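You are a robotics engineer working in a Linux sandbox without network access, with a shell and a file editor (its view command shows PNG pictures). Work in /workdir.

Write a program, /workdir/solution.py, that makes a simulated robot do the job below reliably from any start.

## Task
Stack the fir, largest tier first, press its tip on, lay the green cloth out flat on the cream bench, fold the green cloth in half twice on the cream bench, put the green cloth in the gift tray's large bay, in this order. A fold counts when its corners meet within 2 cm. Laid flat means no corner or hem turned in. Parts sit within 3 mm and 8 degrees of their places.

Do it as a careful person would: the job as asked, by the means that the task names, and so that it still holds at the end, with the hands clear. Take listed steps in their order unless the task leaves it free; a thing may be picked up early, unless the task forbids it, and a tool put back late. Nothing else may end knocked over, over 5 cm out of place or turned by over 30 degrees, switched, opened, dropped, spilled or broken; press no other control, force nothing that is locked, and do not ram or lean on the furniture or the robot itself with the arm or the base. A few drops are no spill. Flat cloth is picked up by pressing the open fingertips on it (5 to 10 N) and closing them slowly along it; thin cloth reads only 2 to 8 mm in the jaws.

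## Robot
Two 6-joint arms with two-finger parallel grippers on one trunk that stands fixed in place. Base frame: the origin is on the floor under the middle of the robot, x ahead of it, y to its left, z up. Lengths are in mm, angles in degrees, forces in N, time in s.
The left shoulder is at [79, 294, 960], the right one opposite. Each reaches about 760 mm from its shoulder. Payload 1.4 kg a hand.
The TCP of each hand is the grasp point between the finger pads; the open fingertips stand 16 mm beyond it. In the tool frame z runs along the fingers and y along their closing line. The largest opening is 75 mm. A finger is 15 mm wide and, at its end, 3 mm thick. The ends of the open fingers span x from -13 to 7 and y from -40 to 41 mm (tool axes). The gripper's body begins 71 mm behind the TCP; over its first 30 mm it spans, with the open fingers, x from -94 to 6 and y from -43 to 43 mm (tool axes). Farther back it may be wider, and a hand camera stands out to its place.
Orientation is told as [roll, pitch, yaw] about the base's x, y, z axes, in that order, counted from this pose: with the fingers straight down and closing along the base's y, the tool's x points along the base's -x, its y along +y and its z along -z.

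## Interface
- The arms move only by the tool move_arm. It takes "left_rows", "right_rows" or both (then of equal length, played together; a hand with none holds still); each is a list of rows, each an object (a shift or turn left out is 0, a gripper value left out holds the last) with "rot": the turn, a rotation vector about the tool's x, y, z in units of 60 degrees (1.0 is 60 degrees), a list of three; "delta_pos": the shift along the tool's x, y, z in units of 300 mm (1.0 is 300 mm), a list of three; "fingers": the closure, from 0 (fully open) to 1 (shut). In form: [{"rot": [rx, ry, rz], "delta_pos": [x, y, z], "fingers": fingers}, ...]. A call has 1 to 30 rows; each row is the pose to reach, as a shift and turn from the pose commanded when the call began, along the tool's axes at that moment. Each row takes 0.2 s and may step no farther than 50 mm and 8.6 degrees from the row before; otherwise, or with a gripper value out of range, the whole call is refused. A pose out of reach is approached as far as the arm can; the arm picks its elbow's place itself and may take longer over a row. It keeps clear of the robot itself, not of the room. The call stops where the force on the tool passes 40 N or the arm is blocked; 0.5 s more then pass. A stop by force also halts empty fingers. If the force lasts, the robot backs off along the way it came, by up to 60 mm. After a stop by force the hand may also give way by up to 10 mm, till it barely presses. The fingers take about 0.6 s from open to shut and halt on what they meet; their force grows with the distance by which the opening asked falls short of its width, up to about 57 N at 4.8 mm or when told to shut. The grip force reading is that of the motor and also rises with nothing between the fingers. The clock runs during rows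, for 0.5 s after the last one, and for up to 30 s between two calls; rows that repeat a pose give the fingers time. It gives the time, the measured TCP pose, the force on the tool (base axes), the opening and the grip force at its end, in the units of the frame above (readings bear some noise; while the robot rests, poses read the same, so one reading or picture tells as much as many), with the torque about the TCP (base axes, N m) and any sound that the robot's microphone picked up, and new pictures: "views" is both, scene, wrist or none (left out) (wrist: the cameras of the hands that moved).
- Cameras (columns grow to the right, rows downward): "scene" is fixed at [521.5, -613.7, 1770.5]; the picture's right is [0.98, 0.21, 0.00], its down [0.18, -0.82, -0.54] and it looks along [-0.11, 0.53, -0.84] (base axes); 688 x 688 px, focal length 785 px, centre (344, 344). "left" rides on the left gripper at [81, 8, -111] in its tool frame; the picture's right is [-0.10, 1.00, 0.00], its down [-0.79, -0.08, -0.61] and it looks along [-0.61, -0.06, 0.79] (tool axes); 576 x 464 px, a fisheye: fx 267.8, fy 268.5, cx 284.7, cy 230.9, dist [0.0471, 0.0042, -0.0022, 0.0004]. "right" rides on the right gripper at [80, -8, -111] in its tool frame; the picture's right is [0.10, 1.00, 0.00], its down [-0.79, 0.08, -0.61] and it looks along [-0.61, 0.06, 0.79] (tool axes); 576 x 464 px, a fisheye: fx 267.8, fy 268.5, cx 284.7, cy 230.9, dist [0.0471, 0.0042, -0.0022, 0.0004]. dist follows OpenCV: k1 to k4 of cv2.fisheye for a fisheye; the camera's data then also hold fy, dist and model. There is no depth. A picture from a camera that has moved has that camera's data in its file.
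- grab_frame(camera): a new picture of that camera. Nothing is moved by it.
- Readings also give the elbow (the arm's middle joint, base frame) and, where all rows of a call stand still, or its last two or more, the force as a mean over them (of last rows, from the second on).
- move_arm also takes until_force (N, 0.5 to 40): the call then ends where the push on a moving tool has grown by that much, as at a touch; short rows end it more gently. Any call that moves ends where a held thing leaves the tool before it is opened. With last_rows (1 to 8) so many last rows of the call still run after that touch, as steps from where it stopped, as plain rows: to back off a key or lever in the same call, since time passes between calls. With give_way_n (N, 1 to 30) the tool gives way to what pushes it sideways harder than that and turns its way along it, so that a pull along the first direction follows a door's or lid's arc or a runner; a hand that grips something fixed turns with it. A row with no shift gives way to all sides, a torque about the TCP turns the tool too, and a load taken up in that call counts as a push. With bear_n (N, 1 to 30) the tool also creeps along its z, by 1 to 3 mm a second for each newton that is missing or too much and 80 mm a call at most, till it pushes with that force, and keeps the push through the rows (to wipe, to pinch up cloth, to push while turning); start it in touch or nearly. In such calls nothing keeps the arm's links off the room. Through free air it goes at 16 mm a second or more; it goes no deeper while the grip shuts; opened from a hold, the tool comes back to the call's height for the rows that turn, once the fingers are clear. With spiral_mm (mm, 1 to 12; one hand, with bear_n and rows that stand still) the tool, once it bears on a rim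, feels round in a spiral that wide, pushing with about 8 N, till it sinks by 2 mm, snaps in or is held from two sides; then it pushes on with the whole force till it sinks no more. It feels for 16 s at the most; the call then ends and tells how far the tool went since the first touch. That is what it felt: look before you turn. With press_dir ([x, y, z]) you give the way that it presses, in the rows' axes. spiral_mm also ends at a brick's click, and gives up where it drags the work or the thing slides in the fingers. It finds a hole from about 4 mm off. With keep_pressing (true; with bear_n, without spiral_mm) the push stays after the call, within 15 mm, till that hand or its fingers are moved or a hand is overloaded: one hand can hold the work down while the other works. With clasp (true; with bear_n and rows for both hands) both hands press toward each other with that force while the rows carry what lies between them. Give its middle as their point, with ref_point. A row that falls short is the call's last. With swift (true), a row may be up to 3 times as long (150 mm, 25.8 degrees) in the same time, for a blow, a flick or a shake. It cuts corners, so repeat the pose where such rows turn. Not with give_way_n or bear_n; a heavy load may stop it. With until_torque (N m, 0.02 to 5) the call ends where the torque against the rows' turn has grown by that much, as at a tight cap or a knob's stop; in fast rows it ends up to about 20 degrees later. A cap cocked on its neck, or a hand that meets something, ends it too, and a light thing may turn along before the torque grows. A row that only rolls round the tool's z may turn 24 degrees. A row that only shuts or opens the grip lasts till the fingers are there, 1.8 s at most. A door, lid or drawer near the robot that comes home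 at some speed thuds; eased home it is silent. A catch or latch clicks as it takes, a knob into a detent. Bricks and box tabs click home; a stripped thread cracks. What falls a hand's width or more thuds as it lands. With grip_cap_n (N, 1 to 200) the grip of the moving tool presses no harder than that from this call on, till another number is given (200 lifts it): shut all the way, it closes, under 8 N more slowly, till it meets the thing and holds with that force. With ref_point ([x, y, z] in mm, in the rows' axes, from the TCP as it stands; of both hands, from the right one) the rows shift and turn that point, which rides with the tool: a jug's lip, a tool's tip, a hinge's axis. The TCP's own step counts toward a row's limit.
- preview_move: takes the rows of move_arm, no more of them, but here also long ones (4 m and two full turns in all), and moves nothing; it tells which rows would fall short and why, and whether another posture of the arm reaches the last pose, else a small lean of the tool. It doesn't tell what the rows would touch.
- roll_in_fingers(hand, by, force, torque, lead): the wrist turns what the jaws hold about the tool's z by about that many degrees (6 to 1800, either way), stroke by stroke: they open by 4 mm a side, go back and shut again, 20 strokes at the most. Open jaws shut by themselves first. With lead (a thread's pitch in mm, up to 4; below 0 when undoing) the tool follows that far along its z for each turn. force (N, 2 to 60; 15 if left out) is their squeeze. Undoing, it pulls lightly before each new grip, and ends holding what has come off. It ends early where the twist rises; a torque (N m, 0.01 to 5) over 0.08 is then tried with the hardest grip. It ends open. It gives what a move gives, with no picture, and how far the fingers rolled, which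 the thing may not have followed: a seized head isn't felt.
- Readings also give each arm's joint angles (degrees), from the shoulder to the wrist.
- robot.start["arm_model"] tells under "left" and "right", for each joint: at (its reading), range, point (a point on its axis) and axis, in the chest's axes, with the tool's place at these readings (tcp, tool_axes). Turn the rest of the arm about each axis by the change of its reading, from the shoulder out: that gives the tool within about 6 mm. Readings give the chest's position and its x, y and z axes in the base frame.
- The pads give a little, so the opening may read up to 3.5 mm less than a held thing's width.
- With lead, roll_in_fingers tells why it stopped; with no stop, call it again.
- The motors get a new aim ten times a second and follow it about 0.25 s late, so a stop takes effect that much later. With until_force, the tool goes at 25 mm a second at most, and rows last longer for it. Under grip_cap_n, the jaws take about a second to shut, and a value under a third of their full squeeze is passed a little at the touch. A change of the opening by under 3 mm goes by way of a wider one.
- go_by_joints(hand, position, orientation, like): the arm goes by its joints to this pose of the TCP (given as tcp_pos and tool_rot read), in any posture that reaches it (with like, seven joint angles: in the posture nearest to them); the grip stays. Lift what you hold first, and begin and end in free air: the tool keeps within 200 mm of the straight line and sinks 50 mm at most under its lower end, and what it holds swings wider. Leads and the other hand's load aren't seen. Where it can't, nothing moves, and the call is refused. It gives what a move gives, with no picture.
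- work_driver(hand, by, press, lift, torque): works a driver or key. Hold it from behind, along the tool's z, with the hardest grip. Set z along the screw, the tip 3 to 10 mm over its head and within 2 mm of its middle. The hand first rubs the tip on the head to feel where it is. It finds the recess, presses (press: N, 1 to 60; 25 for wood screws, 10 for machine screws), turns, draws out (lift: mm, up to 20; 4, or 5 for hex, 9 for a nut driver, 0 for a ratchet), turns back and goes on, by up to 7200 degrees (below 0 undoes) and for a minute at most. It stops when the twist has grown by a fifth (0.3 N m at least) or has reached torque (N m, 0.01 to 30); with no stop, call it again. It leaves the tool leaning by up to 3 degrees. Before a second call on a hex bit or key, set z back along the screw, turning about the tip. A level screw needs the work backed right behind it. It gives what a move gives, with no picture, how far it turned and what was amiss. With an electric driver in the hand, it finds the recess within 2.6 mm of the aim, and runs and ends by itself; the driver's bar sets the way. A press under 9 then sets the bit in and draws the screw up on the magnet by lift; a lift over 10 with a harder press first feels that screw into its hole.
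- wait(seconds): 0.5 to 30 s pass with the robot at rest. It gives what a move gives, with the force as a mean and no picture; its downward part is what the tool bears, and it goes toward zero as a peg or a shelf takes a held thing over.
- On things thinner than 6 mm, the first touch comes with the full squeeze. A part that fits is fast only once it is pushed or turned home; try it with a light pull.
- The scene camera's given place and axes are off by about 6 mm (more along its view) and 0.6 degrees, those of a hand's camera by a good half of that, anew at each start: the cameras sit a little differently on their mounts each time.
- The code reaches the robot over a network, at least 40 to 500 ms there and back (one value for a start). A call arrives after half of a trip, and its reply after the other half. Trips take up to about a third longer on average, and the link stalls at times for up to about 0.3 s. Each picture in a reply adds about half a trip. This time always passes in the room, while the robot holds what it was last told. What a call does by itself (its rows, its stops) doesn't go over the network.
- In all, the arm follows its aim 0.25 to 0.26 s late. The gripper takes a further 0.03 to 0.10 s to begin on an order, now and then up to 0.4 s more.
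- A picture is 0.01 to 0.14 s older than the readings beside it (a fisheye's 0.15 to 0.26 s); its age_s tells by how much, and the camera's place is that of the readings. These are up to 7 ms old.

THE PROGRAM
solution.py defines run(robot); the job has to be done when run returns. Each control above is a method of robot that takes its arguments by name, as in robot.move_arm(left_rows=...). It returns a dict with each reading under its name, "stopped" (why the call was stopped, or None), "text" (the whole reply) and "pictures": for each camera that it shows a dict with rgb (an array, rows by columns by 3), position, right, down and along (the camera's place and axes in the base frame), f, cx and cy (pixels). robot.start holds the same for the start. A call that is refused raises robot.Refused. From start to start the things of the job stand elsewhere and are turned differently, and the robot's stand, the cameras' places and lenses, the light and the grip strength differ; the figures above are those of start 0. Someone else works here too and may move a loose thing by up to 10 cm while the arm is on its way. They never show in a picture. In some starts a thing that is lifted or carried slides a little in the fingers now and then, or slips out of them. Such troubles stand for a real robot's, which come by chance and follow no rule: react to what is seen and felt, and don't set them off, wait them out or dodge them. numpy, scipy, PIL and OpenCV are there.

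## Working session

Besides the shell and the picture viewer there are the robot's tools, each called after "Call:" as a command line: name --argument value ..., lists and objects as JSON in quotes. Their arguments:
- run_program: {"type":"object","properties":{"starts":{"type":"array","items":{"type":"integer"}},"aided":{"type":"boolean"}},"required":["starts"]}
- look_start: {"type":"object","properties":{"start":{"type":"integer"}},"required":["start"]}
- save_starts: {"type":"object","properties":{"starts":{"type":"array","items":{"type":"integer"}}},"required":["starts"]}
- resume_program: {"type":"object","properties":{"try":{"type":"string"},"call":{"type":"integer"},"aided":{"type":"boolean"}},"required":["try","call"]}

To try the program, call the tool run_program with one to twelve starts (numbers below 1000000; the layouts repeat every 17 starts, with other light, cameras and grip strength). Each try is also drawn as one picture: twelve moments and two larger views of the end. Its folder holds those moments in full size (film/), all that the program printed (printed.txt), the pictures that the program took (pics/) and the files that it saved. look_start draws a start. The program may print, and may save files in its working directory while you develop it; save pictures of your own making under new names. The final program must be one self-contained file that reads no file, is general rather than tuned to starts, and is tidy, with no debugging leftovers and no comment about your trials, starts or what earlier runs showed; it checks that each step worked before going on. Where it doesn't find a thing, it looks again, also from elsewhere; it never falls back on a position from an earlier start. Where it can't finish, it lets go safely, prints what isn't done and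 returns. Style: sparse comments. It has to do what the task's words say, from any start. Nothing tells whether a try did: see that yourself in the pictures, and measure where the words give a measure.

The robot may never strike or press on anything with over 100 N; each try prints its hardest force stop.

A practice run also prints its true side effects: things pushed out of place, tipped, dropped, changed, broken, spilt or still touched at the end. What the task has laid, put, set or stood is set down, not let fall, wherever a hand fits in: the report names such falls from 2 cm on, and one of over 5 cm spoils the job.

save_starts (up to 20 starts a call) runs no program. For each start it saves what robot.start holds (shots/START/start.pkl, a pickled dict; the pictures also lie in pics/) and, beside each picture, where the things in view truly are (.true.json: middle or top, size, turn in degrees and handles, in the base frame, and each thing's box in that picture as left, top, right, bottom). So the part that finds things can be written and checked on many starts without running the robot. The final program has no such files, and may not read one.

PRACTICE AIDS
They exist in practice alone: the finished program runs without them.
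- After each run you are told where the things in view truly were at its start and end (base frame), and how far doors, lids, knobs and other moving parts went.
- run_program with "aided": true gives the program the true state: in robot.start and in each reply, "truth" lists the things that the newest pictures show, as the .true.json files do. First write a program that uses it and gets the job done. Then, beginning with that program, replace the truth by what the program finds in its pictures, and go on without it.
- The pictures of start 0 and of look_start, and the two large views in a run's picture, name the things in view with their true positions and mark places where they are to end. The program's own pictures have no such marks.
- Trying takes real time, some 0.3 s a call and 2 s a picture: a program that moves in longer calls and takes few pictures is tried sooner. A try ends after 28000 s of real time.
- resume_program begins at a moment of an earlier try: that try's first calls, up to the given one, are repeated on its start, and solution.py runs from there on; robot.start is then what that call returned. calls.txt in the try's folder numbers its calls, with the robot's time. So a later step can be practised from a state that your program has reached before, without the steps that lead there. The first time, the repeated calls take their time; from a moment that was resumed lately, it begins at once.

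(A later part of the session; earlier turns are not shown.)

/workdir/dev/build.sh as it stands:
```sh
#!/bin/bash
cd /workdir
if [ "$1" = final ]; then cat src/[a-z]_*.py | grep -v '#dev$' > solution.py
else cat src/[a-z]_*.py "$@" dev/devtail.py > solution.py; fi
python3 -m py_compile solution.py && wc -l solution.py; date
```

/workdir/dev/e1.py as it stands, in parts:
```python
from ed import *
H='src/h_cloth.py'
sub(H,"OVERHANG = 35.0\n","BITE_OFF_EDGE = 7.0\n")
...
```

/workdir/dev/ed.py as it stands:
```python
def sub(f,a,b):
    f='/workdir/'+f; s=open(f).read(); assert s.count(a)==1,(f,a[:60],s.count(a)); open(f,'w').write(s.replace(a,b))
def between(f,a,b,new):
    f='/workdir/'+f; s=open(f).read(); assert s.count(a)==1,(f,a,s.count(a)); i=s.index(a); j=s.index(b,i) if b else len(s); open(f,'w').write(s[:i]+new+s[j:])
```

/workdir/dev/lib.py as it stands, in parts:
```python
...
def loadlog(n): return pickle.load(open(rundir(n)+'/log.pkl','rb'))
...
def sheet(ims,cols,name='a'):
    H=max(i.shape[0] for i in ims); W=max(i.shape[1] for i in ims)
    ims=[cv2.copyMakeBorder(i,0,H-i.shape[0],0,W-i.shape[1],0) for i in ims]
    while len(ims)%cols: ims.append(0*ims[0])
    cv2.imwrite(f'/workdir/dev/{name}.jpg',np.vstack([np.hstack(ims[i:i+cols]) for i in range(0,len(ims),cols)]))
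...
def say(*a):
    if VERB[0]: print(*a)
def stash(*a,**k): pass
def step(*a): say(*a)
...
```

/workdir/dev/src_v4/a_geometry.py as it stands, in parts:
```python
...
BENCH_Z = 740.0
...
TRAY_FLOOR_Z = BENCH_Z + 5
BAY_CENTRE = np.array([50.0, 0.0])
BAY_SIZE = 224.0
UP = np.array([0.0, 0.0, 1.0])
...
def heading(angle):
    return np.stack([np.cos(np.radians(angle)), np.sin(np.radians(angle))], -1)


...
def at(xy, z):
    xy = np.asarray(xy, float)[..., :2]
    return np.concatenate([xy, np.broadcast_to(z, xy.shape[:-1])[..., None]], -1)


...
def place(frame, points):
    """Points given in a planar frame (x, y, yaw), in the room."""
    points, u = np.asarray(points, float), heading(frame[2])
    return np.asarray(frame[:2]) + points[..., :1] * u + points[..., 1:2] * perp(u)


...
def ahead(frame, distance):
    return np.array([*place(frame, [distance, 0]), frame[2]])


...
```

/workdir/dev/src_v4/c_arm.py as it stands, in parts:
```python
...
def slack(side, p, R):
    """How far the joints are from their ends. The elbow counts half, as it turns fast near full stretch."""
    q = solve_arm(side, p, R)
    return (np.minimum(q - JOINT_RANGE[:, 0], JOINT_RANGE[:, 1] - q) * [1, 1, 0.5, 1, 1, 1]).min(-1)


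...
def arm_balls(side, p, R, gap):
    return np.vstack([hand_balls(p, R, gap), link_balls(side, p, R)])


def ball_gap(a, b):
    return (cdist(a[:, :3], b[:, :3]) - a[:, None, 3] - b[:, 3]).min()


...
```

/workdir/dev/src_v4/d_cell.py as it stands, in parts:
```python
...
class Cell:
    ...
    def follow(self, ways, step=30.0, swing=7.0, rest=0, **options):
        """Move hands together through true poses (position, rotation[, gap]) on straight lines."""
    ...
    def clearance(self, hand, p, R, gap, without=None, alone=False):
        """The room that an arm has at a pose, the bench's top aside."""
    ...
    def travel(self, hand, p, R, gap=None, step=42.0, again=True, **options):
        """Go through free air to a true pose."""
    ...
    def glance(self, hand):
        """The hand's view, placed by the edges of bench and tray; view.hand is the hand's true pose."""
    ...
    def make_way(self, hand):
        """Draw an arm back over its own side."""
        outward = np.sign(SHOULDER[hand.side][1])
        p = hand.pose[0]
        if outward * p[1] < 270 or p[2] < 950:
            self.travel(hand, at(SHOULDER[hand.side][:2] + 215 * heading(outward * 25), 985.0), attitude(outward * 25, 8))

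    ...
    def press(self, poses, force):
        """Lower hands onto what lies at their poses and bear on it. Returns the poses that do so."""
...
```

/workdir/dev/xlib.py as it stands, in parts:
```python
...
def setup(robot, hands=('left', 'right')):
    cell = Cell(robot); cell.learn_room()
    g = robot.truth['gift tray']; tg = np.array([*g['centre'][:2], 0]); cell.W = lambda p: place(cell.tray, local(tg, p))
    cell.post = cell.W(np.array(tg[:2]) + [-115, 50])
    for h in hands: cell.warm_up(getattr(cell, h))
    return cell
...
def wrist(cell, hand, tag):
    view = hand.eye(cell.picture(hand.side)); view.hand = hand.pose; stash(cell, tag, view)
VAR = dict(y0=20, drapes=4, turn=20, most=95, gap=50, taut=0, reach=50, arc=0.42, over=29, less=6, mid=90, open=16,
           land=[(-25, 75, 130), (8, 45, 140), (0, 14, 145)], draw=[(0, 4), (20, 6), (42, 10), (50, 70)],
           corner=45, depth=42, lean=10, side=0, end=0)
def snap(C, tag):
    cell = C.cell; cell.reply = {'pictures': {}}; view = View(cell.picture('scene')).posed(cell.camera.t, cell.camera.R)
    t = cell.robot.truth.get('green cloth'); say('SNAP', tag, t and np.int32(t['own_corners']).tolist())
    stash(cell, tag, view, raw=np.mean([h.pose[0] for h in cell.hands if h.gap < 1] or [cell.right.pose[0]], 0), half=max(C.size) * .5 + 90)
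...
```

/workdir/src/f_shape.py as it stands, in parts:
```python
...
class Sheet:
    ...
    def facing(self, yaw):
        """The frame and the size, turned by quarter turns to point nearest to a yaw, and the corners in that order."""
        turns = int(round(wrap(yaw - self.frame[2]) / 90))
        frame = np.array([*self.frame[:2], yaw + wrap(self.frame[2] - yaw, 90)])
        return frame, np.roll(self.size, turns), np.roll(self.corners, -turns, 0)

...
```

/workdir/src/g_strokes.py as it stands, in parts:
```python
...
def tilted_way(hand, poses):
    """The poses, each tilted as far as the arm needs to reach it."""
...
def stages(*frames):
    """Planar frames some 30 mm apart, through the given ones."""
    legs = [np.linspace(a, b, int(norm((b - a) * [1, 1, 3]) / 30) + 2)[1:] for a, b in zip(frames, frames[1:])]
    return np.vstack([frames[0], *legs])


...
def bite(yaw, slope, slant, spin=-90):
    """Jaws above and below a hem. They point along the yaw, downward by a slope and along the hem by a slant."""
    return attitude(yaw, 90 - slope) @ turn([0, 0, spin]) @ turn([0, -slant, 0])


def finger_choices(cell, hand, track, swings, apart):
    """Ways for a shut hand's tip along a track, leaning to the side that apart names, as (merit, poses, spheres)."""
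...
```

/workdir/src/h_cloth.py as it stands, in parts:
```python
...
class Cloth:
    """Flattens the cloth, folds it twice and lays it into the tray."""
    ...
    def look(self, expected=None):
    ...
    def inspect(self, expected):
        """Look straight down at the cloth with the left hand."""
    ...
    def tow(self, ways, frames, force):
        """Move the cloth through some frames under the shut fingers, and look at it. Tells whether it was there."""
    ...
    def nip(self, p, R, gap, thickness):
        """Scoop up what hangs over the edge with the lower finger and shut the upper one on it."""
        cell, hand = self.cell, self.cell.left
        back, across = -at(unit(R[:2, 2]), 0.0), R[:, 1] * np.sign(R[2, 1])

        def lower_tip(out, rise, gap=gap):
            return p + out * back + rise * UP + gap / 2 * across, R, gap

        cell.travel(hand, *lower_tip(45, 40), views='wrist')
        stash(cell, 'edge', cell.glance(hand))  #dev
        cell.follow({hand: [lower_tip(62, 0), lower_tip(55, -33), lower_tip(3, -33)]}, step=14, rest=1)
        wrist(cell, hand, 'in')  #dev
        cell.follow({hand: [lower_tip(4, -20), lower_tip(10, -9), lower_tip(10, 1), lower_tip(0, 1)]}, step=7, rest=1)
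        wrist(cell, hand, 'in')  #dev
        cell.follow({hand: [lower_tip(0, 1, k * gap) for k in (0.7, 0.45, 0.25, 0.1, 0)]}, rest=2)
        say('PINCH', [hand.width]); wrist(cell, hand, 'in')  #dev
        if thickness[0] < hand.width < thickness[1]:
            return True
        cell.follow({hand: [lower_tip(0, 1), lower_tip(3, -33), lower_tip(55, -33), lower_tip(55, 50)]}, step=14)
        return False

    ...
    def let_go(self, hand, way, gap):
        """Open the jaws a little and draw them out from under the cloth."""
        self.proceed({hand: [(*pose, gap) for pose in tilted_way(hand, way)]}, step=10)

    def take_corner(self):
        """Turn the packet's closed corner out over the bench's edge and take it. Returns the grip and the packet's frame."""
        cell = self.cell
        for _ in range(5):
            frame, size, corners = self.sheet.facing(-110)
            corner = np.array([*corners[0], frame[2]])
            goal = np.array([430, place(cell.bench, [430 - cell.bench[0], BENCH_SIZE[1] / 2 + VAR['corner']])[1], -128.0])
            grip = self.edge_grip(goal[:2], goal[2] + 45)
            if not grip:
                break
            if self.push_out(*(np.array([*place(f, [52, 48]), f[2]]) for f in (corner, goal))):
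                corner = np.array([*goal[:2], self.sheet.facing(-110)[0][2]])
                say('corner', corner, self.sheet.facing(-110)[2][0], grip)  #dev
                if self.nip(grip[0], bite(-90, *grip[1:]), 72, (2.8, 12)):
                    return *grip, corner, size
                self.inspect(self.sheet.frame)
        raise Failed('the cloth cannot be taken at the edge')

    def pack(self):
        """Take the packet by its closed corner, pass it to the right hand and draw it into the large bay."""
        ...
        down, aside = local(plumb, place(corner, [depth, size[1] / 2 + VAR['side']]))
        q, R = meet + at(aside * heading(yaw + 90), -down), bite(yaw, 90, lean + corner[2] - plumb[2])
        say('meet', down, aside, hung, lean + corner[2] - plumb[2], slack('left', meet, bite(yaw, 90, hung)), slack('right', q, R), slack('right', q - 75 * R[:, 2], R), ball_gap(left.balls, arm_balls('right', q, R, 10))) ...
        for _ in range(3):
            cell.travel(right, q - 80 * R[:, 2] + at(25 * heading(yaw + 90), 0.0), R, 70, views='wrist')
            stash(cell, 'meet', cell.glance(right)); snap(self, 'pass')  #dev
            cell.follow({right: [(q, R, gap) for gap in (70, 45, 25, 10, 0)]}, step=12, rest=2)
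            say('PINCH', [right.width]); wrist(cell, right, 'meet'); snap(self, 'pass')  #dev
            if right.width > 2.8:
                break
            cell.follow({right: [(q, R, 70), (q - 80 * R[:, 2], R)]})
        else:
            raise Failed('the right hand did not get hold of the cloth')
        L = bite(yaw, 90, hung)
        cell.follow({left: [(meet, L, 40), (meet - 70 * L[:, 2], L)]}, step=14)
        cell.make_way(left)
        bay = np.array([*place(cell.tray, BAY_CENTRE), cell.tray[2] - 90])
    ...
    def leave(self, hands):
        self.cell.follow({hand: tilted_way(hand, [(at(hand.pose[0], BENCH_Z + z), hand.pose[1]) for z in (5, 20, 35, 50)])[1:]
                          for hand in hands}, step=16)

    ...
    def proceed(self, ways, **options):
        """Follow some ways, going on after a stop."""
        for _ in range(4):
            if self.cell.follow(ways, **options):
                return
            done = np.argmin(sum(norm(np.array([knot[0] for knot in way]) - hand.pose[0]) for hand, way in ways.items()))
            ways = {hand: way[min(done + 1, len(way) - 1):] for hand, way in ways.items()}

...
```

View /workdir/dev/a.jpg

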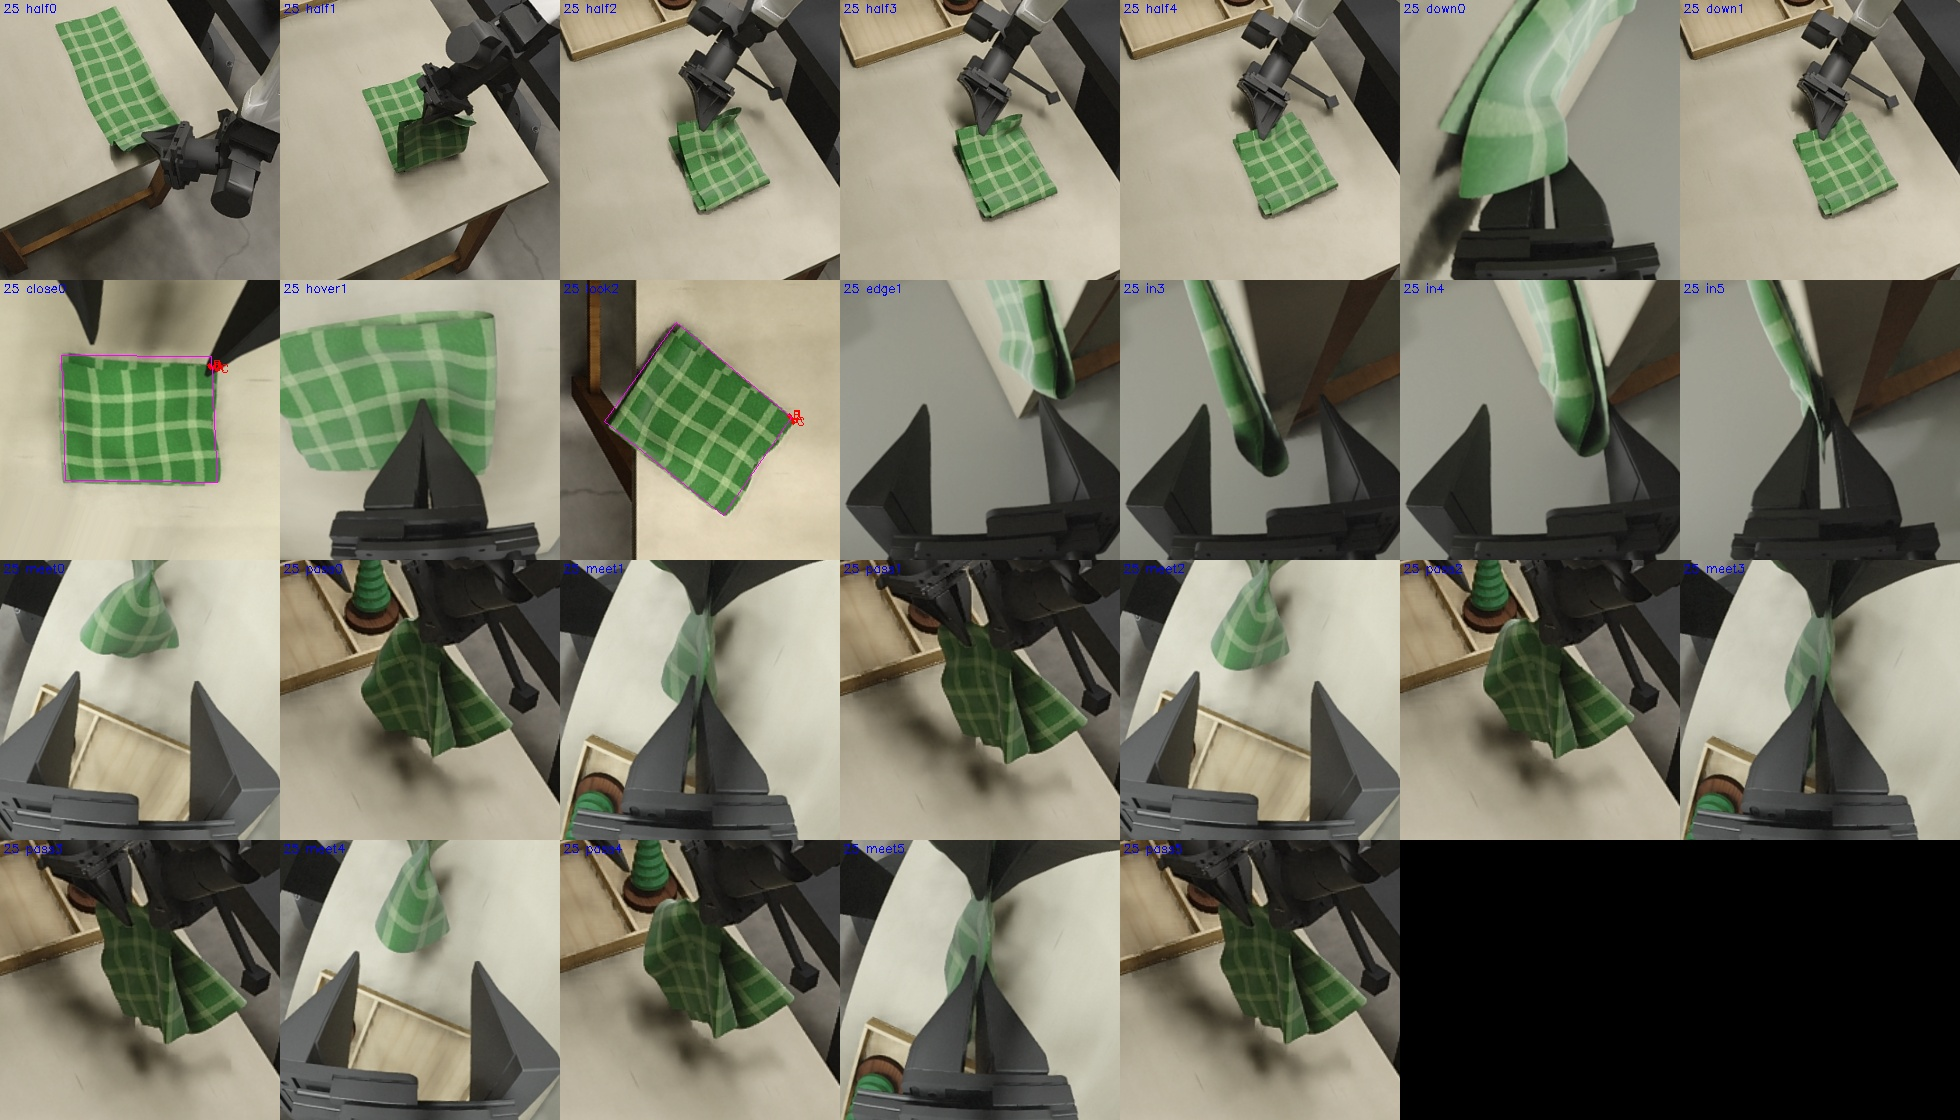

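```bash
cd /workdir/dev; sed -n '/^corner/,$p' ../runs/025_*/say.txt | grep "^ *\. \|glance" | head -14 | cut -c1-170; grep -B3 "^corner" ../runs/025_*/say.txt | head -1 | cut -c1-50;  grep -B6 "^inspect" ../runs/025_*/say.txt | cut -c1-150
cat > t14.py <<'E'
from lib import *
m=np.array([360,10,955.]); yaw=-160
for hung,piv,down,aside in ((48,36,41,29),(48,36,36,41),(40,25,25,35),(35,20,20,35)):
  o=[]
  for lean in (10,0,-10,-20):
    a=arm_balls('left',m,bite(yaw,90,hung),8); b=arm_balls('right',m+at(aside*heading(yaw+90),-down),bite(yaw,90,lean-piv),5)
    D=cdist(a[:,:3],b[:,:3])-a[:,None,3]-b[:,3]; o.append((lean,round(D.min()),*map(int,np.unravel_index(D.argmin(),D.shape))))
  print(hung,piv,o)
E
python3 t14.py
```

```text
  . 52 l t 653.1 n 14 [400.2 486.9 812.1] e [-1.5 -1.4 -2.7] F [-0.4 -1. 0.8] w 71.9 
   glance left 51 / 52 twist [5.7 2.9 -3.2 0.6 -0.4 -0.7] x [-0.1 -0.6 -0.1 -0. -0.1 0. ] sd [4.8 3.1 3.4] [4.6 2.6 3.2]
  . 53 l t 656.3 n 12 [431.7 459.4 742. ] e [-0.6 -0.1 0.2] F [-1.1 -2.4 1.3] w 71.9 
  . 55 l t 658.9 n 9 [434.3 457.9 775.5] e [-0.2 0.3 -0.3] F [0.4 1.5 -1.3] w 71.9 
  . 57 l t 661.1 n 7 [434.9 469.5 744.4] e [0.4 -0.3 2.4] F [-0.2 -1.8 2.2] w 8.4 
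  . 59 l t 667.9 n 40 [386.3 132.3 964.4] e [-0.3 1.8 -0.1] F [-2.5 1.1 -1.8] w 2.6 
  . 60 l t 670.5 n 40 [361.9 10.4 965.1] e [2. 0.4 0.8] F [-1.3 0.9 -1.1] w 2.6 
  . 61 r t 673.8 n 13 [389.9 -74.4 994.1] e [-0.5 -0.8 -1.1] F [-2.5 -0.6 -0.9] w 69.6 
   glance right 57 / 59 twist [9.7 4.3 -0.7 -0.2 2.3 -1.3] x [0.7 -1.6 -0.2 -0.6 -0.2 -0.2] sd [4.4 3.6 4.4] [1.7 2.8 1.2]
  . 63 r t 683.8 n 14 [369.5 -17. 926.5] e [-0.6 0.3 3.3] F [-0.3 -4. 0.7] w 2.6 
  . 66 r t 686.0 n 4 [381.2 -48. 994.4] e [-0.7 2.1 -0.8] F [-1.5 0.2 -0.7] w 69.9 
  . 67 r t 687.5 n 4 [390.5 -71.2 996.2] e [0.1 2.4 1.1] F [-2.3 -0.5 -1.2] w 69.9 
   glance right 55 / 58 twist [10.5 2.7 -1. -0.8 2.1 -1.5] x [0.1 -0. 0.4 0. -0. -0.1] sd [1.9 2.9 1.4] [1.7 2.8 1.2]
  . 69 r t 692.9 n 14 [368.3 -16.2 926.9] e [-1.8 1.1 3.6] F [0.1 -4.1 1.4] w 2.6 
  . 50 l t 649.2 n 7 [360.3 303.8 985.1] e [0.3 3.
SNAP down [[481, 102, 741], [483, 107, 741], [472, 99, 750], [472, 110, 764]]
  . 41 l t 630.0 n 12 [438.1 85.8 824. ] e [-1.7 -0.4 -1. ] F [0.1 -1.2 -1. ] w 15.9 
  . 42 l t 633.3 n 13 [445.7 197.5 861.4] e [0.9 -1.5 -0.4] F [-1.6 0.6 -0.2] w 75.1 
   glance left 108 / 119 twist [7.5 6.7 1. 0.7 -1. -0.7] x [3.1 1.1 -2. 0.2 -0.4 0.2] sd [4.6 4. 3.8] [1.2 1.2 0.5]
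SHEET [424. 199.3 89.5] [16, 5, 5, 2] [183. 153. 187. 155.] area 0.987
TRUE [[488, 108, 741], [490, 112, 741], [485, 103, 741], [487, 111, 743]] 0.27 765.0
inspect 0.2765957446808511
48 36 [(10, -8, 10, 36), (0, 4, 10, 36), (-10, 28, 10, 36), (-20, 45, 0, 0)]
48 36 [(10, -3, 10, 36), (0, 16, 10, 36), (-10, 41, 10, 36), (-20, 50, 1, 0)]
40 25 [(10, -27, 32, 36), (0, -9, 31, 36), (-10, 13, 10, 36), (-20, 27, 10, 36)]
35 20 [(10, -53, 32, 36), (0, -23, 32, 36), (-10, -4, 30, 36), (-20, 17, 31, 36)]
```

```bash
cd /workdir/dev; grep -n "630.0\|633.3" ../runs/025_*/calls.txt | cut -c1-80; python3 - <<'E'
from ed import *
H='src/h_cloth.py'
sub(H,"right.width > 2.8","right.width > 1.5"); sub(H,"72, (2.8, 12))","72, (1.5, 12))"); sub(H,"0.25, 0.1, 0)]}, rest=2)","0.25, 0.1, 0)]}, rest=4)")
sub('dev/xlib.py',"lean=10","lean=-8")
E
cat > x10.py <<'E'
def experiment(robot):
    cell = setup(robot); C = Cloth(cell); VAR.update(film=1)
    C.size, C.height = np.array([183., 148]), 9.; C.look(); C.inspect(C.sheet.frame)
    step('p'); C.pack()
E
./build.sh dev/xlib.py dev/x10.py
```

```text
351:351 630.0 s move_arm
352:352 633.3 s move_arm
2009 solution.py
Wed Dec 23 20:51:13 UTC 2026
```

Call:
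resume_program --try "025_start12" --call 351 --aided true

```text
start 12: the program ran to its end; ended at 730 s after 49 calls; force stops 1, the hardest at 40 N; side effects: none; picture: runs/026_start12/film.png
truly, at the start (base frame, mm): largest fir tier middle [412.0, -43.0, 748.0], turned 80.0 degrees; large fir tier middle [508.0, -81.0, 748.0], turned 107.0 degrees; middle fir tier middle [310.0, -87.0, 748.0], turned -36.0 degrees; small fir tier middle [646.0, -115.0, 748.0], turned -69.0 degrees; smallest fir tier middle [495.0, 1.0, 748.0], turned 158.0 degrees; fir tip middle [341.0, -5.0, 755.0], turned 101.0 degrees; green cloth middle [459.0, 219.0, 742.0], its own corners [[281.0, 335.0, 741.0], [537.0, 201.0, 742.0], [656.0, 125.0, 741.0], [504.0, 253.0, 741.0]], 65% lying open; cream bench top [507.0, 5.0, 740.0], turned -90.0 degrees; gift tray's large bay top [482.0, -290.0, 745.0], turned -90.0 degrees; fir tree foot middle [317.0, -240.0, 809.0], turned -90.0 degrees; gift tray middle [432.0, -290.0, 755.0], turned -90.0 degrees
truly, at the end (base frame, mm): largest fir tier middle [311.0, -266.0, 787.0], turned 5.0 degrees; large fir tier middle [311.0, -266.0, 804.0], turned 47.0 degrees; middle fir tier middle [311.0, -266.0, 821.0], turned -89.0 degrees; small fir tier middle [311.0, -266.0, 838.0], turned -180.0 degrees; smallest fir tier middle [311.0, -265.0, 855.0], turned -16.0 degrees; fir tip middle [312.0, -265.0, 880.0], turned 36.0 degrees; green cloth middle [489.0, -293.0, 756.0], its own corners [[555.0, -384.0, 746.0], [558.0, -375.0, 747.0], [513.0, -401.0, 746.0], [560.0, -376.0, 748.0]], 26% lying open; cream bench top [507.0, 5.0, 740.0], turned -90.0 degrees; gift tray's large bay top [482.0, -291.0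, 745.0], turned -90.0 degrees; fir tree foot middle [311.0, -265.0, 809.0], turned -90.0 degrees; gift tray middle [432.0, -291.0, 755.0], turned -90.0 degrees
```

```bash
cd /workdir/dev; sed -n '/STEP p/,$p' ../runs/026_*/say.txt | grep -v "^ *\. \|glance\|lags" | cut -c1-170 ; python3 film.py 280 5 26 -t pass,meet,over,p.look
```

```text
STEP p
push [395.4 236.7 -91.7] [435.8 436.1 -128. ] True
   shows 217 0.89
SHEET [431.3 383.8 51.1] [30, 7, 5, 4] [183. 150. 188. 146.] area 0.958
TRUE [[431, 269, 741], [435, 272, 741], [427, 267, 741], [433, 272, 745]] 0.27 763.0
corner [430. 506.6 -128.9] [429.5 501.2] (array([434.5, 469.9, 741. ]), 20, 45)
PINCH [8.1]
meet 40.929345309493684 28.961914711633735 48.08054000886851 -43.80929084968518 25.626929616272008 23.64880625302922 10.360915693973553 23.539435825426978
SNAP pass [[356, -2, 762], [351, -7, 767], [331, 12, 768], [336, -3, 768]]
PINCH [2.6]
SNAP pass [[358, -1, 762], [349, -4, 767], [320, 17, 769], [327, -8, 769]]
   RESTATE
SNAP over [[571, -409, 771], [575, -418, 781], [538, -425, 749], [575, -444, 785]]
SNAP over [[553, -435, 745], [556, -433, 754], [525, -434, 741], [559, -439, 755]]
SNAP over [[555, -384, 746], [558, -375, 747], [511, -400, 746], [559, -375, 748]]
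SHEET [492.8 -289.7 93. ] [17, 12, 3, 3] [163. 148. 172. 143.] area 0.901
TRUE [[563, -377, 746], [566, -368, 747], [522, -394, 746], [568, -369, 748]] 0.26 786.0
cpu 5.511906968
```

View /workdir/dev/a.jpg

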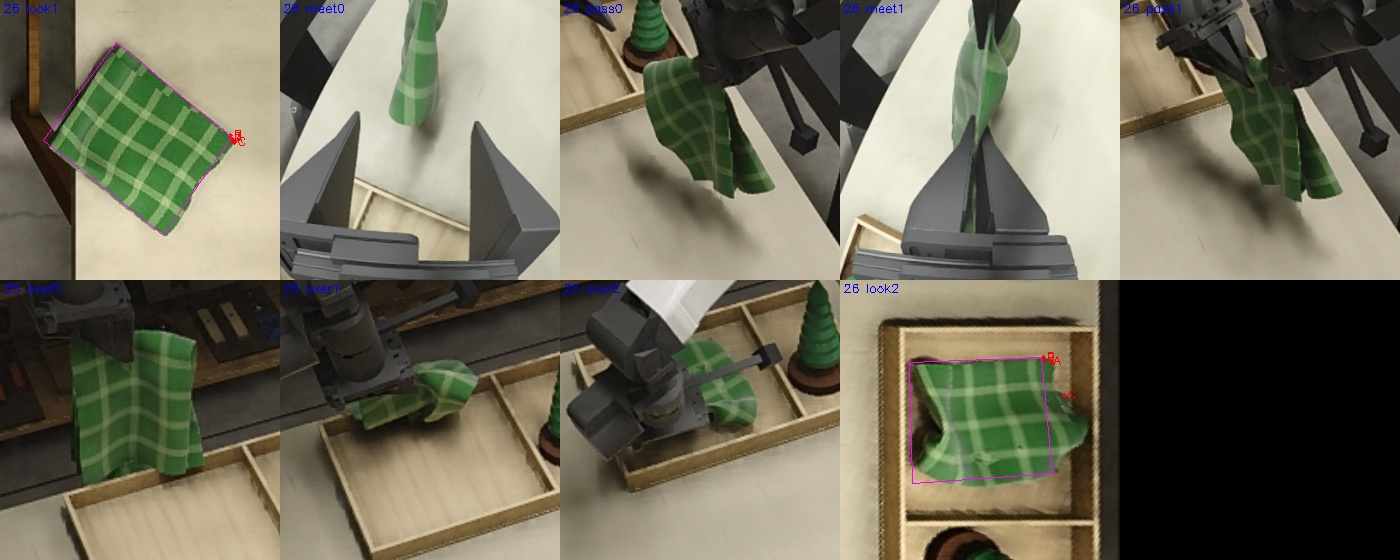

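```bash
cd /workdir/dev; sed -n '/^corner/,$p' ../runs/026_*/say.txt | grep "^ *\. \|SNAP" | cut -c1-170; for s in 0 3 2; do sed -n '/STEP g/,$p' ../runs/023_start$s/say.txt | grep -A3 -B1 -m2 PINCH | grep "^ *\. " | awk '{printf "%s ", $NF}'; echo; done; python3 film.py 450 4 26 -t in2,pass1,over0,over1
```

```text
  . 23 l t 675.9 n 15 [401.7 487.7 813.3] e [-0. -0.7 -1.5] F [-0.5 -1.9 0.9] w 72.2 
  . 24 l t 679.1 n 12 [433.1 458.7 740.7] e [0.8 -1. -1.2] F [0.5 0.9 -1.2] w 72.2 
  . 26 l t 681.8 n 9 [433.9 457.8 772.7] e [-0.6 0.2 -3.1] F [0.7 2. -1.5] w 72.2 
  . 28 l t 683.4 n 9 [434.7 463.8 757.6] e [0. 0. 0.] F [-1.2 -2.2 2.5] w 8.1 stopped in row 4 (left hand): the force on the tool passed its limit at 40 N (the readings a
  . 30 l t 690.2 n 40 [384.9 130.9 959.9] e [-1.8 0.3 -4.2] F [-0.5 0.7 -0.8] w 2.6 {'stops so far': '1, the hardest at 40 N'}
  . 31 l t 692.8 n 40 [359.4 10.4 960.9] e [-0.6 0.4 -2.7] F [-1.8 0.9 -1.2] w 2.6 {'stops so far': '1, the hardest at 40 N'}
  . 32 r t 696.4 n 14 [398.2 -95.1 981.2] e [0.9 -2.4 0.7] F [-1.5 0.1 -0.2] w 69.6 {'stops so far': '1, the hardest at 40 N'}
SNAP pass [[356, -2, 762], [351, -7, 767], [331, 12, 768], [336, -3, 768]]
  . 34 r t 706.4 n 15 [369.8 -20.1 924.9] e [-0.1 -2.9 2.1] F [0.2 -0.1 -0.1] w 2.6 {'stops so far': '1, the hardest at 40 N'}
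SNAP pass [[358, -1, 762], [349, -4, 767], [320, 17, 769], [327, -8, 769]]
  . 37 l t 709.0 n 6 [342.4 57.5 1009.3] e [0.2 -1.4 -1.1] F [0.3 0.1 -1. ] w 39.4 {'stops so far': '1, the hardest at 40 N'}
  . 38 l t 709.9 n 0 [342.6 58.1 1010.1] e [0.4 -0.8 -0.3] F [0. -0.5 -0.3] w 39.4 {'stops so far': '1, the hardest at 40 N'}
  . 39 l t 713.3 n 14 [254.6 390.6 984.2] e [-0.2 -0.3 -0.8] F [0.7 -0.2 0.6] w 39.4 {'stops so far': '1, the hardest at 40 N'}
  . 40 r t 719.0 n 25 [492.8 -423. 914.6] e [2.2 -1.9 2.6] F [1.1 0.3 0. ] w 2.6 {'stops so far': '1, the hardest at 40 N'}
SNAP over [[571, -409, 771], [575, -418, 781], [538, -425, 749], [575, -444, 785]]
  . 42 r t 721.5 n 8 [491.7 -331.1 839.1] e [1.4 -3. 2.7] F [-4.2 -1.2 -0.3] w 2.6 {'stops so far': '1, the hardest at 40 N'}
SNAP over [[553, -435, 745], [556, -433, 754], [525, -434, 741], [559, -439, 755]]
  . 44 r t 724.1 n 9 [493.1 -236.4 764.1] e [3.2 -1.3 3.2] F [-1. -2. 0.] w 2.6 {'stops so far': '1, the hardest at 40 N'}
SNAP over [[555, -384, 746], [558, -375, 747], [511, -400, 746], [559, -375, 748]]
  . 46 r t 727.4 n 12 [490.9 -187.1 841.5] e [1.2 -2. 0.5] F [3.9 1.9 -0.3] w 23.8 {'stops so far': '1, the hardest at 40 N'}
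  . 47 r t 729.4 n 7 [357.5 -302.7 986.3] e [-2.5 -2.7 1.2] F [0.9 0.1 1.1] w 23.8 {'stops so far': '1, the hardest at 40 N'}
13.2 13.0 12.5 one 3.5 3.5 60.5 
11.9 4.4 4.1 2.4 2.0 59.5 
2.8 2.8 2.5 one 1.9 1.9 59.8 
```

View /workdir/dev/a.jpg

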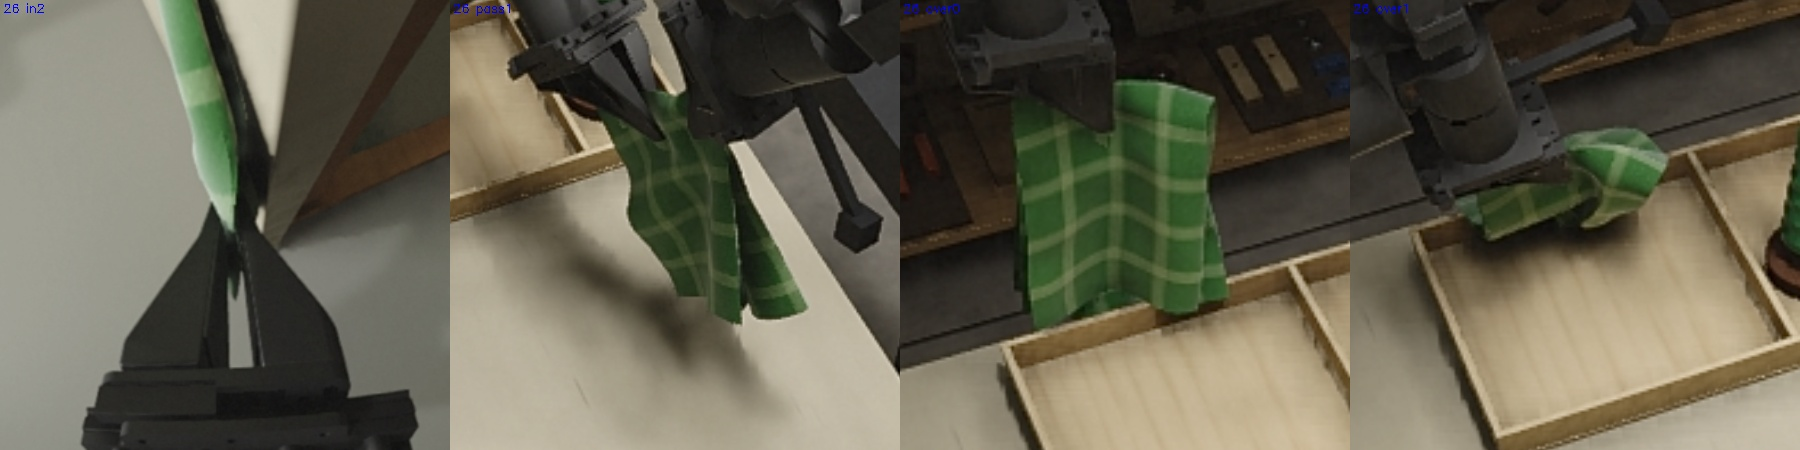

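```bash
cd /workdir/dev
python3 - <<'E'
from lib import *
log=loadlog('26'); print(log[28][2]['stopped'])
E
cat > x11.py <<'E'
X = dict(slope=26, slant=25, gap=40, depth=32, pin=88, rise=0, high=52)
def spatula(C):
    cell, left, right = C.cell, C.cell.left, C.cell.right
    frame, size, corners = C.sheet.facing(-90)
    bay = np.array([*place(cell.tray, BAY_CENTRE), cell.tray[2] + 90])
    nose = np.array([*corners[[0, 3]].mean(0), frame[2]])
    best = []
    for yaw in (90, -270):
        goal = np.array([bay[0], cell.bench[1] + 110, yaw])
        frames = stages(ahead(nose, X['pin']), ahead(goal, X['pin']))
        best += [(m, w, frames) for m, w, _ in finger_choices(cell, left, frames[:, :2], frames[:, 2] - frames[0, 2], np.tile([0, 1.], (len(frames), 1)))]
    R = bite(90, X['slope'], X['slant'], 90); across = R[:, 1] * np.sign(R[2, 1]); p = at(goal, BENCH_Z + 3)
    def tip(d, rise, gap=X['gap']): return p + d * np.array([0, 1., 0]) + rise * UP + gap / 2 * across, R, gap
    rb = arm_balls('right', *tip(X['depth'], 0))
    _, way, frames = max(best, key=lambda b: b[0] + .2 * min(50, ball_gap(rb, arm_balls('left', *b[1][-1], 0))))
    say('NOTE gap', ball_gap(rb, arm_balls('left', *way[-1], 0)), slack('right', *tip(0, 0)[:2]), cell.clearance(right, *tip(-30, 0), alone=True), (rb[:, 2] - rb[:, 3]).min())
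    C.leave = lambda hands: None; C.look = lambda e: None
    C.tow({left: way}, frames, 5); del C.leave, C.look
    cell.travel(right, *tip(-35, 40), views='wrist'); stash(cell, 'edge', cell.glance(right))
    aim = cell.press({right: tip(-22, 0)[:2]}, 2.)[right][0] - tip(-22, 0)[0]; say('NOTE press', aim); p = p + aim * UP
    wrist(cell, right, 'in'); snap(C, 'pass')
    for d, rise in ((0, -1), (12, X['rise'] - 1), (X['depth'], X['rise'])):
        cell.follow({right: [tip(d, rise)]}, step=5, rest=2); wrist(cell, right, 'in')
    cell.follow({right: [tip(X['depth'], X['rise'] + 2, k * X['gap']) for k in (.7, .45, .25, .1, 0)]}, rest=3); wrist(cell, right, 'in')
    say('PINCH', [right.width]); snap(C, 'pass')
    C.leave([left]); cell.make_way(left)
    end = at(place(bay, [X['depth'] - size[0] / 2 - 5, 0]), TRAY_FLOOR_Z + 14); rim = at(place(bay, [BAY_SIZE / 2, 0]), BENCH_Z + X['high']); y = np.array([0, 1., 0])
    for q, slope in ((tip(X['depth'] - 30, 20, 0)[0], 45), (rim + 70 * y - 15 * UP, 55), (rim + 30 * y, 55), (rim - 50 * y, 55), (end + 40 * y + 20 * UP, 55), (end, 55)):
        C.proceed({right: tilted_way(right, [(q, bite(90, slope, X['slant'], 90))] * 5)[-1:]}, step=12)
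        if q[1] < rim[1] + 40: snap(C, 'over')
    C.let_go(right, [(end - a * y + b * UP, bite(90, 55, X['slant'], 90)) for a, b in ((0, 3), (25, 15), (40, 40), (45, 80))], 24)
    C.look(bay)
def experiment(robot):
    cell = setup(robot); C = Cloth(cell); VAR.update(film=1)
    C.size, C.height = np.array([183., 148]), 9.; C.look(); C.inspect(C.sheet.frame)
    step('p'); spatula(C)
E
./build.sh dev/xlib.py dev/x11.py
```

```text
stopped in row 4 (left hand): the force on the tool passed its limit at 40 N (the readings are from after the stop); the commanded pose is now the measured one
2041 solution.py
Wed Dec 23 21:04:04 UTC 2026
```

Call:
resume_program --try "025_start12" --call 351 --aided true

```text
start 12: the program ran to its end; ended at 715 s after 51 calls; force stops 0; side effects: none; picture: runs/027_start12/film.png
truly, at the start (base frame, mm): largest fir tier middle [412.0, -43.0, 748.0], turned 80.0 degrees; large fir tier middle [508.0, -81.0, 748.0], turned 107.0 degrees; middle fir tier middle [310.0, -87.0, 748.0], turned -36.0 degrees; small fir tier middle [646.0, -115.0, 748.0], turned -69.0 degrees; smallest fir tier middle [495.0, 1.0, 748.0], turned 158.0 degrees; fir tip middle [341.0, -5.0, 755.0], turned 101.0 degrees; green cloth middle [459.0, 219.0, 742.0], its own corners [[281.0, 335.0, 741.0], [537.0, 201.0, 742.0], [656.0, 125.0, 741.0], [504.0, 253.0, 741.0]], 65% lying open; cream bench top [507.0, 5.0, 740.0], turned -90.0 degrees; gift tray's large bay top [482.0, -290.0, 745.0], turned -90.0 degrees; fir tree foot middle [317.0, -240.0, 809.0], turned -90.0 degrees; gift tray middle [432.0, -290.0, 755.0], turned -90.0 degrees
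truly, at the end (base frame, mm): largest fir tier middle [311.0, -266.0, 787.0], turned 5.0 degrees; large fir tier middle [311.0, -266.0, 804.0], turned 47.0 degrees; middle fir tier middle [311.0, -266.0, 821.0], turned -89.0 degrees; small fir tier middle [311.0, -266.0, 838.0], turned -180.0 degrees; smallest fir tier middle [311.0, -265.0, 855.0], turned -16.0 degrees; fir tip middle [312.0, -265.0, 880.0], turned 36.0 degrees; green cloth middle [482.0, -289.0, 752.0], its own corners [[561.0, -205.0, 746.0], [557.0, -210.0, 747.0], [562.0, -211.0, 749.0], [549.0, -205.0, 748.0]], 26% lying open; cream bench top [507.0, 5.0, 740.0], turned -90.0 degrees; gift tray's large bay top [482.0, -291.0, 745.0], turned -90.0 degrees; gift tray middle [432.0, -291.0, 755.0], turned -90.0 degrees; fir tree foot middle [311.0, -265.0, 809.0], turned -90.0 degrees
```

```bash
cd /workdir/dev; sed -n '/STEP p/,$p' ../runs/027_*/say.txt | grep -v "^ *\. \|glance\|lags" | cut -c1-170 ; python3 film.py 280 7 27 -t in,pass,over,p.look
```

```text
STEP p
NOTE gap 24.9222165603366 33.12030771063077 79.40590798897075 739.441219319136
   shows 160 0.79
NOTE press [-1. 0.2 0. ]
SNAP pass [[573, 268, 741], [568, 271, 741], [574, 272, 741], [545, 286, 743]]
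PINCH [3.2]
SNAP pass [[573, 269, 741], [568, 272, 741], [575, 273, 741], [545, 285, 744]]
SNAP over [[563, -31, 741], [557, -30, 741], [563, -31, 742], [539, -23, 744]]
SNAP over [[561, -98, 741], [556, -101, 742], [562, -101, 742], [542, -93, 741]]
SNAP over [[560, -179, 756], [556, -183, 755], [560, -184, 756], [546, -179, 763]]
SNAP over [[561, -205, 746], [557, -211, 747], [562, -212, 749], [549, -206, 748]]
SHEET [491.3 -288.9 11.2] [12, 8, 6, 3] [182. 152. 186. 157.] area 1.032
TRUE [[569, -198, 746], [565, -203, 747], [570, -204, 749], [557, -198, 748]] 0.26 771.0
cpu 5.358338783
```

View /workdir/dev/a.jpg

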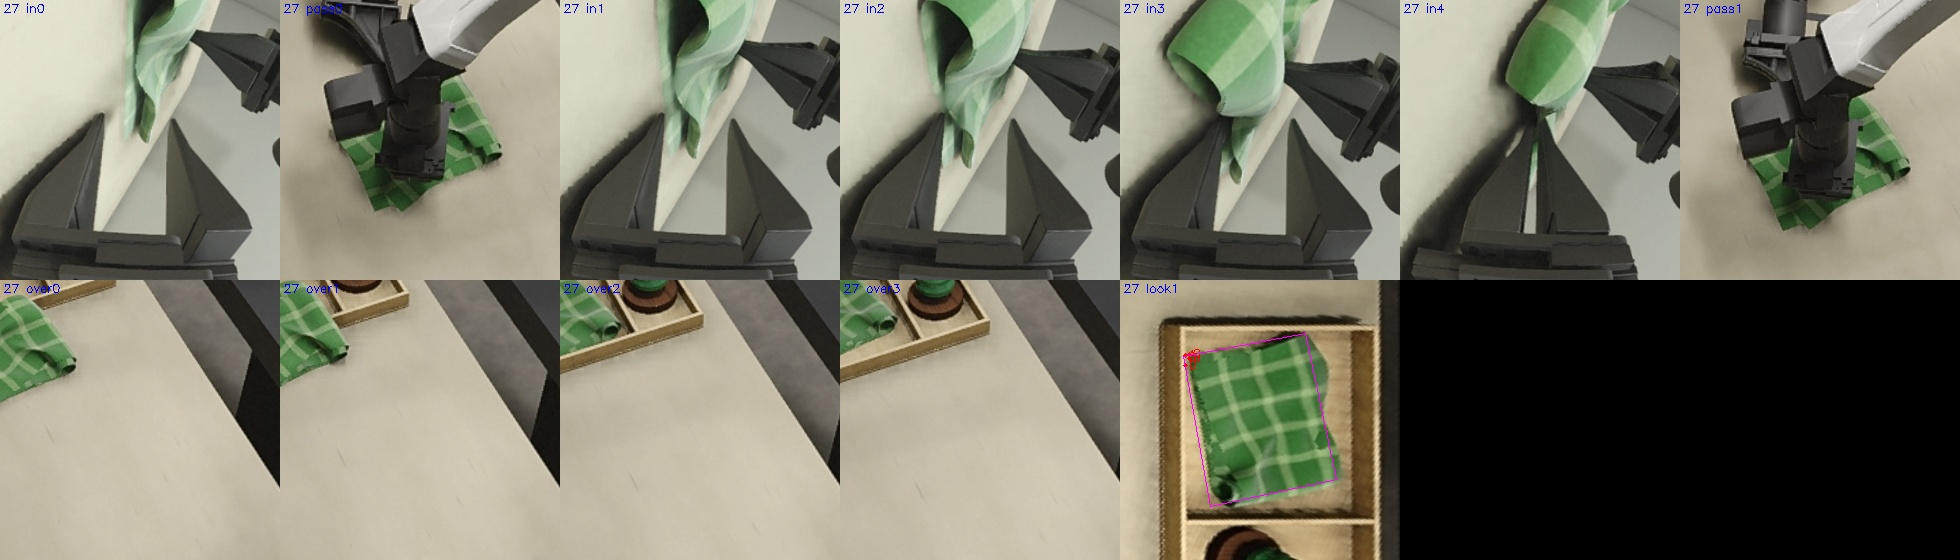

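```bash
cd /workdir/dev
sed -n '/STEP c/,$p' ../runs/023_*start5/say.txt | cut -c1-260 | grep -v "glance\|lags" | sed -n 1,21p; sed -n '/STEP c/,$p' ../runs/023_*start5/say.txt | grep -v "^ *\. .* w [0-9.]* $\|glance\|lags" | cut -c1-200 | sed -n 9,40p
```

```text
STEP c
SHEET [379.9 143.6 1.7] [158, 86, 57, 2] [371. 292. 375. 294.] area 0.623
TRUE [[280, 324, 741], [478, 113, 742], [565, 2, 741], [461, 177, 741]] 0.64 758.0
VAR {'y0': 20, 'drapes': 4, 'turn': 8, 'most': 50, 'gap': 50, 'taut': 0, 'reach': 35, 'arc': 0.42}
STEP d
shift [425. 149.5 13.7] [305.9 147. 0. ] [array([-46. , 117.6]), array([11.1, -116.2])] strain 24 24
  . 118 r t 184.9 n 10 [254.4 -390.5 986.8] e [-0.5 0.4 1.8] F [0.1 -0.1 -0.2] w 46.3 
  . 119 l t 187.5 n 10 [408.2 198.4 980.2] e [-1.8 -1.6 0.2] F [-3.5 0.2 -1.1] w 75.1 
  . 120 l t 189.6 n 6 [378.6 139.7 901.6] e [-1.4 -0.3 1.6] F [0.5 0.6 0. ] w 75.1 
  . 121 l t 192.2 n 8 [329. 256.9 782.6] e [-1.4 0.6 -0.1] F [1.8 -0.9 -1.7] w 0.0 
   shows 215 1.0
  . 122 r t 196.2 n 16 [393.6 28.5 783.2] e [-0.9 0.8 2.2] F [-3. -4.1 0. ] w 0.0 
   shows 211 1.0
  . 123 l t 198.0 n 5 [328.8 256.4 750.3] e [-1.6 0.1 0.7] F [-0.1 0.2 1.1] w 0.0 
  . 123 r t 198.0 n 5 [393.8 28.1 748.1] e [-0.6 0.3 0.1] F [0.4 0.5 -0.5] w 0.0 
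  . 124 l t 199.6 n 5 [327.5 256.9 742.9] e [0.3 -0.4 1.9] F [-2.4 0.3 8.6] w 0.0 
  . 124 r t 199.6 n 5 [393.6 28.3 740.6] e [0.9 0. 3.8] F [-2.2 -2.6 4.2] w 0.0 
  . 125 l t 202.0 n 9 [278.3 267.1 743.7] e [10.7 -2.2 1.7] F [1. -0.3 6.3] w 0.0 
  . 125 r t 202.0 n 9 [306.4 29.4 743.3] e [9.1 -2.3 6.3] F [3.8 2. 8.9] w 0.0 
  . 126 l t 203.8 n 6 [241.3 273.9 743.9] e [9.1 -0.2 1. ] F [2.4 -0.3 7. ] w 0.0 
  . 126 r t 203.8 n 6 [251.7 33.9 744.6] e [11.4 -2.9 5.2] F [2.7 2.1 11.1] w 0.0 
SHEET [270.1 146.4 169.7] [156, 84, 61, 2] [384. 302. 369. 293.] area 0.636
TRUE [[206, 345, 741], [361, 97, 742], [424, -31, 741], [360, 163, 741]] 0.67 758.0
drape [400.4 95.8 0. ] [214. 98.4 0. ] [578.2 98.4 10.3] False
shift [312.4 142.9 0. ] [310. 145.5 0. ] [array([8.8, 106.9]), array([34.4, -124.2])] strain 29 29
   shows 132 1.0
   shows 256 0.98
SHEET [269.8 148.4 169.5] [156, 85, 52, 1] [377. 302. 371. 292.] area 0.637
TRUE [[203, 347, 741], [359, 99, 742], [422, -29, 741], [358, 165, 741]] 0.66 758.0
drape [399.9 94.6 -1.5] [214. 95.7 0. ] [578.6 95.7 8.9] False
shift [310.5 145.9 -1.5] [315.6 144.6 0. ] [array([-79.9, 115.7]), array([-160.4, -21.2])] strain 29 29
   shows 207 0.98
   shows 125 0.82
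SHEET [276. 146.4 171.3] [156, 86, 51, 1] [378. 304. 369. 291.] area 0.64
TRUE [[204, 345, 741], [366, 101, 742], [431, -25, 741], [362, 165, 741]] 0.66 758.0
drape [409.9 93.3 -1.6] [214. 117.8 0. ] [581.4 117.8 7.1] True
   shows 219 1.0
   shows 210 0.99
SHEET [436.6 152.5 177.9] [78, 2, 1, 1] [387. 297. 379. 268.] area 0.915
TRUE [[250, 306, 741], [241, 11, 741], [620, 11, 741], [527, 175, 741]] 0.94 757.0
STEP d
shift [424.6 148. -90. ] [370.2 130.9 -40. ] [array([156. , -2.8]), array([-122.1, -60.8])] strain 52 52
   shows 125 1.0
  . 169 l t 309.6 n 14 [558.2 212.8 816.6] e [0. 0. 0.] F [-3. 1.7 0. ] w 0.0 {'left hand out of reach, approached as far as the arm can': 'row 13 (row 13: the arm would meet the other arm; short by 3
   RESTATE
  . 171 l t 313.1 n 13 [550.8 211.3 830.4] e [0. 0. 0.] F [-2.6 0.5 -0.1] w 0.0 {'left hand out of reach, approached as far as the arm can': 'row 10 (row 10: the arm would meet the other arm; short by
   RESTATE
SHEET [436.6 152.6 178. ] [78, 2, 1, 1] [387. 297. 379. 268.] area 0.915
TRUE [[250, 306, 741], [241, 11, 741], [620, 11, 741], [527, 175, 741]] 0.94 757.0
shift [424.6 148. -89.1] [371.1 131.5 -39.1] [array([156. , -2.7]), array([-122.1, -60.6])] strain 52 52
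   shows 69 1.0
  . 177 l t 329.5 n 14 [555.9 216.2 844.7] e [0. 0. 0.] F [-2.5 0.1 0.6] w 0.0 {'left hand out of reach, approached as far as the arm can': 'row 12 (row 12: the arm would meet the other arm; short by 
   RESTATE
```

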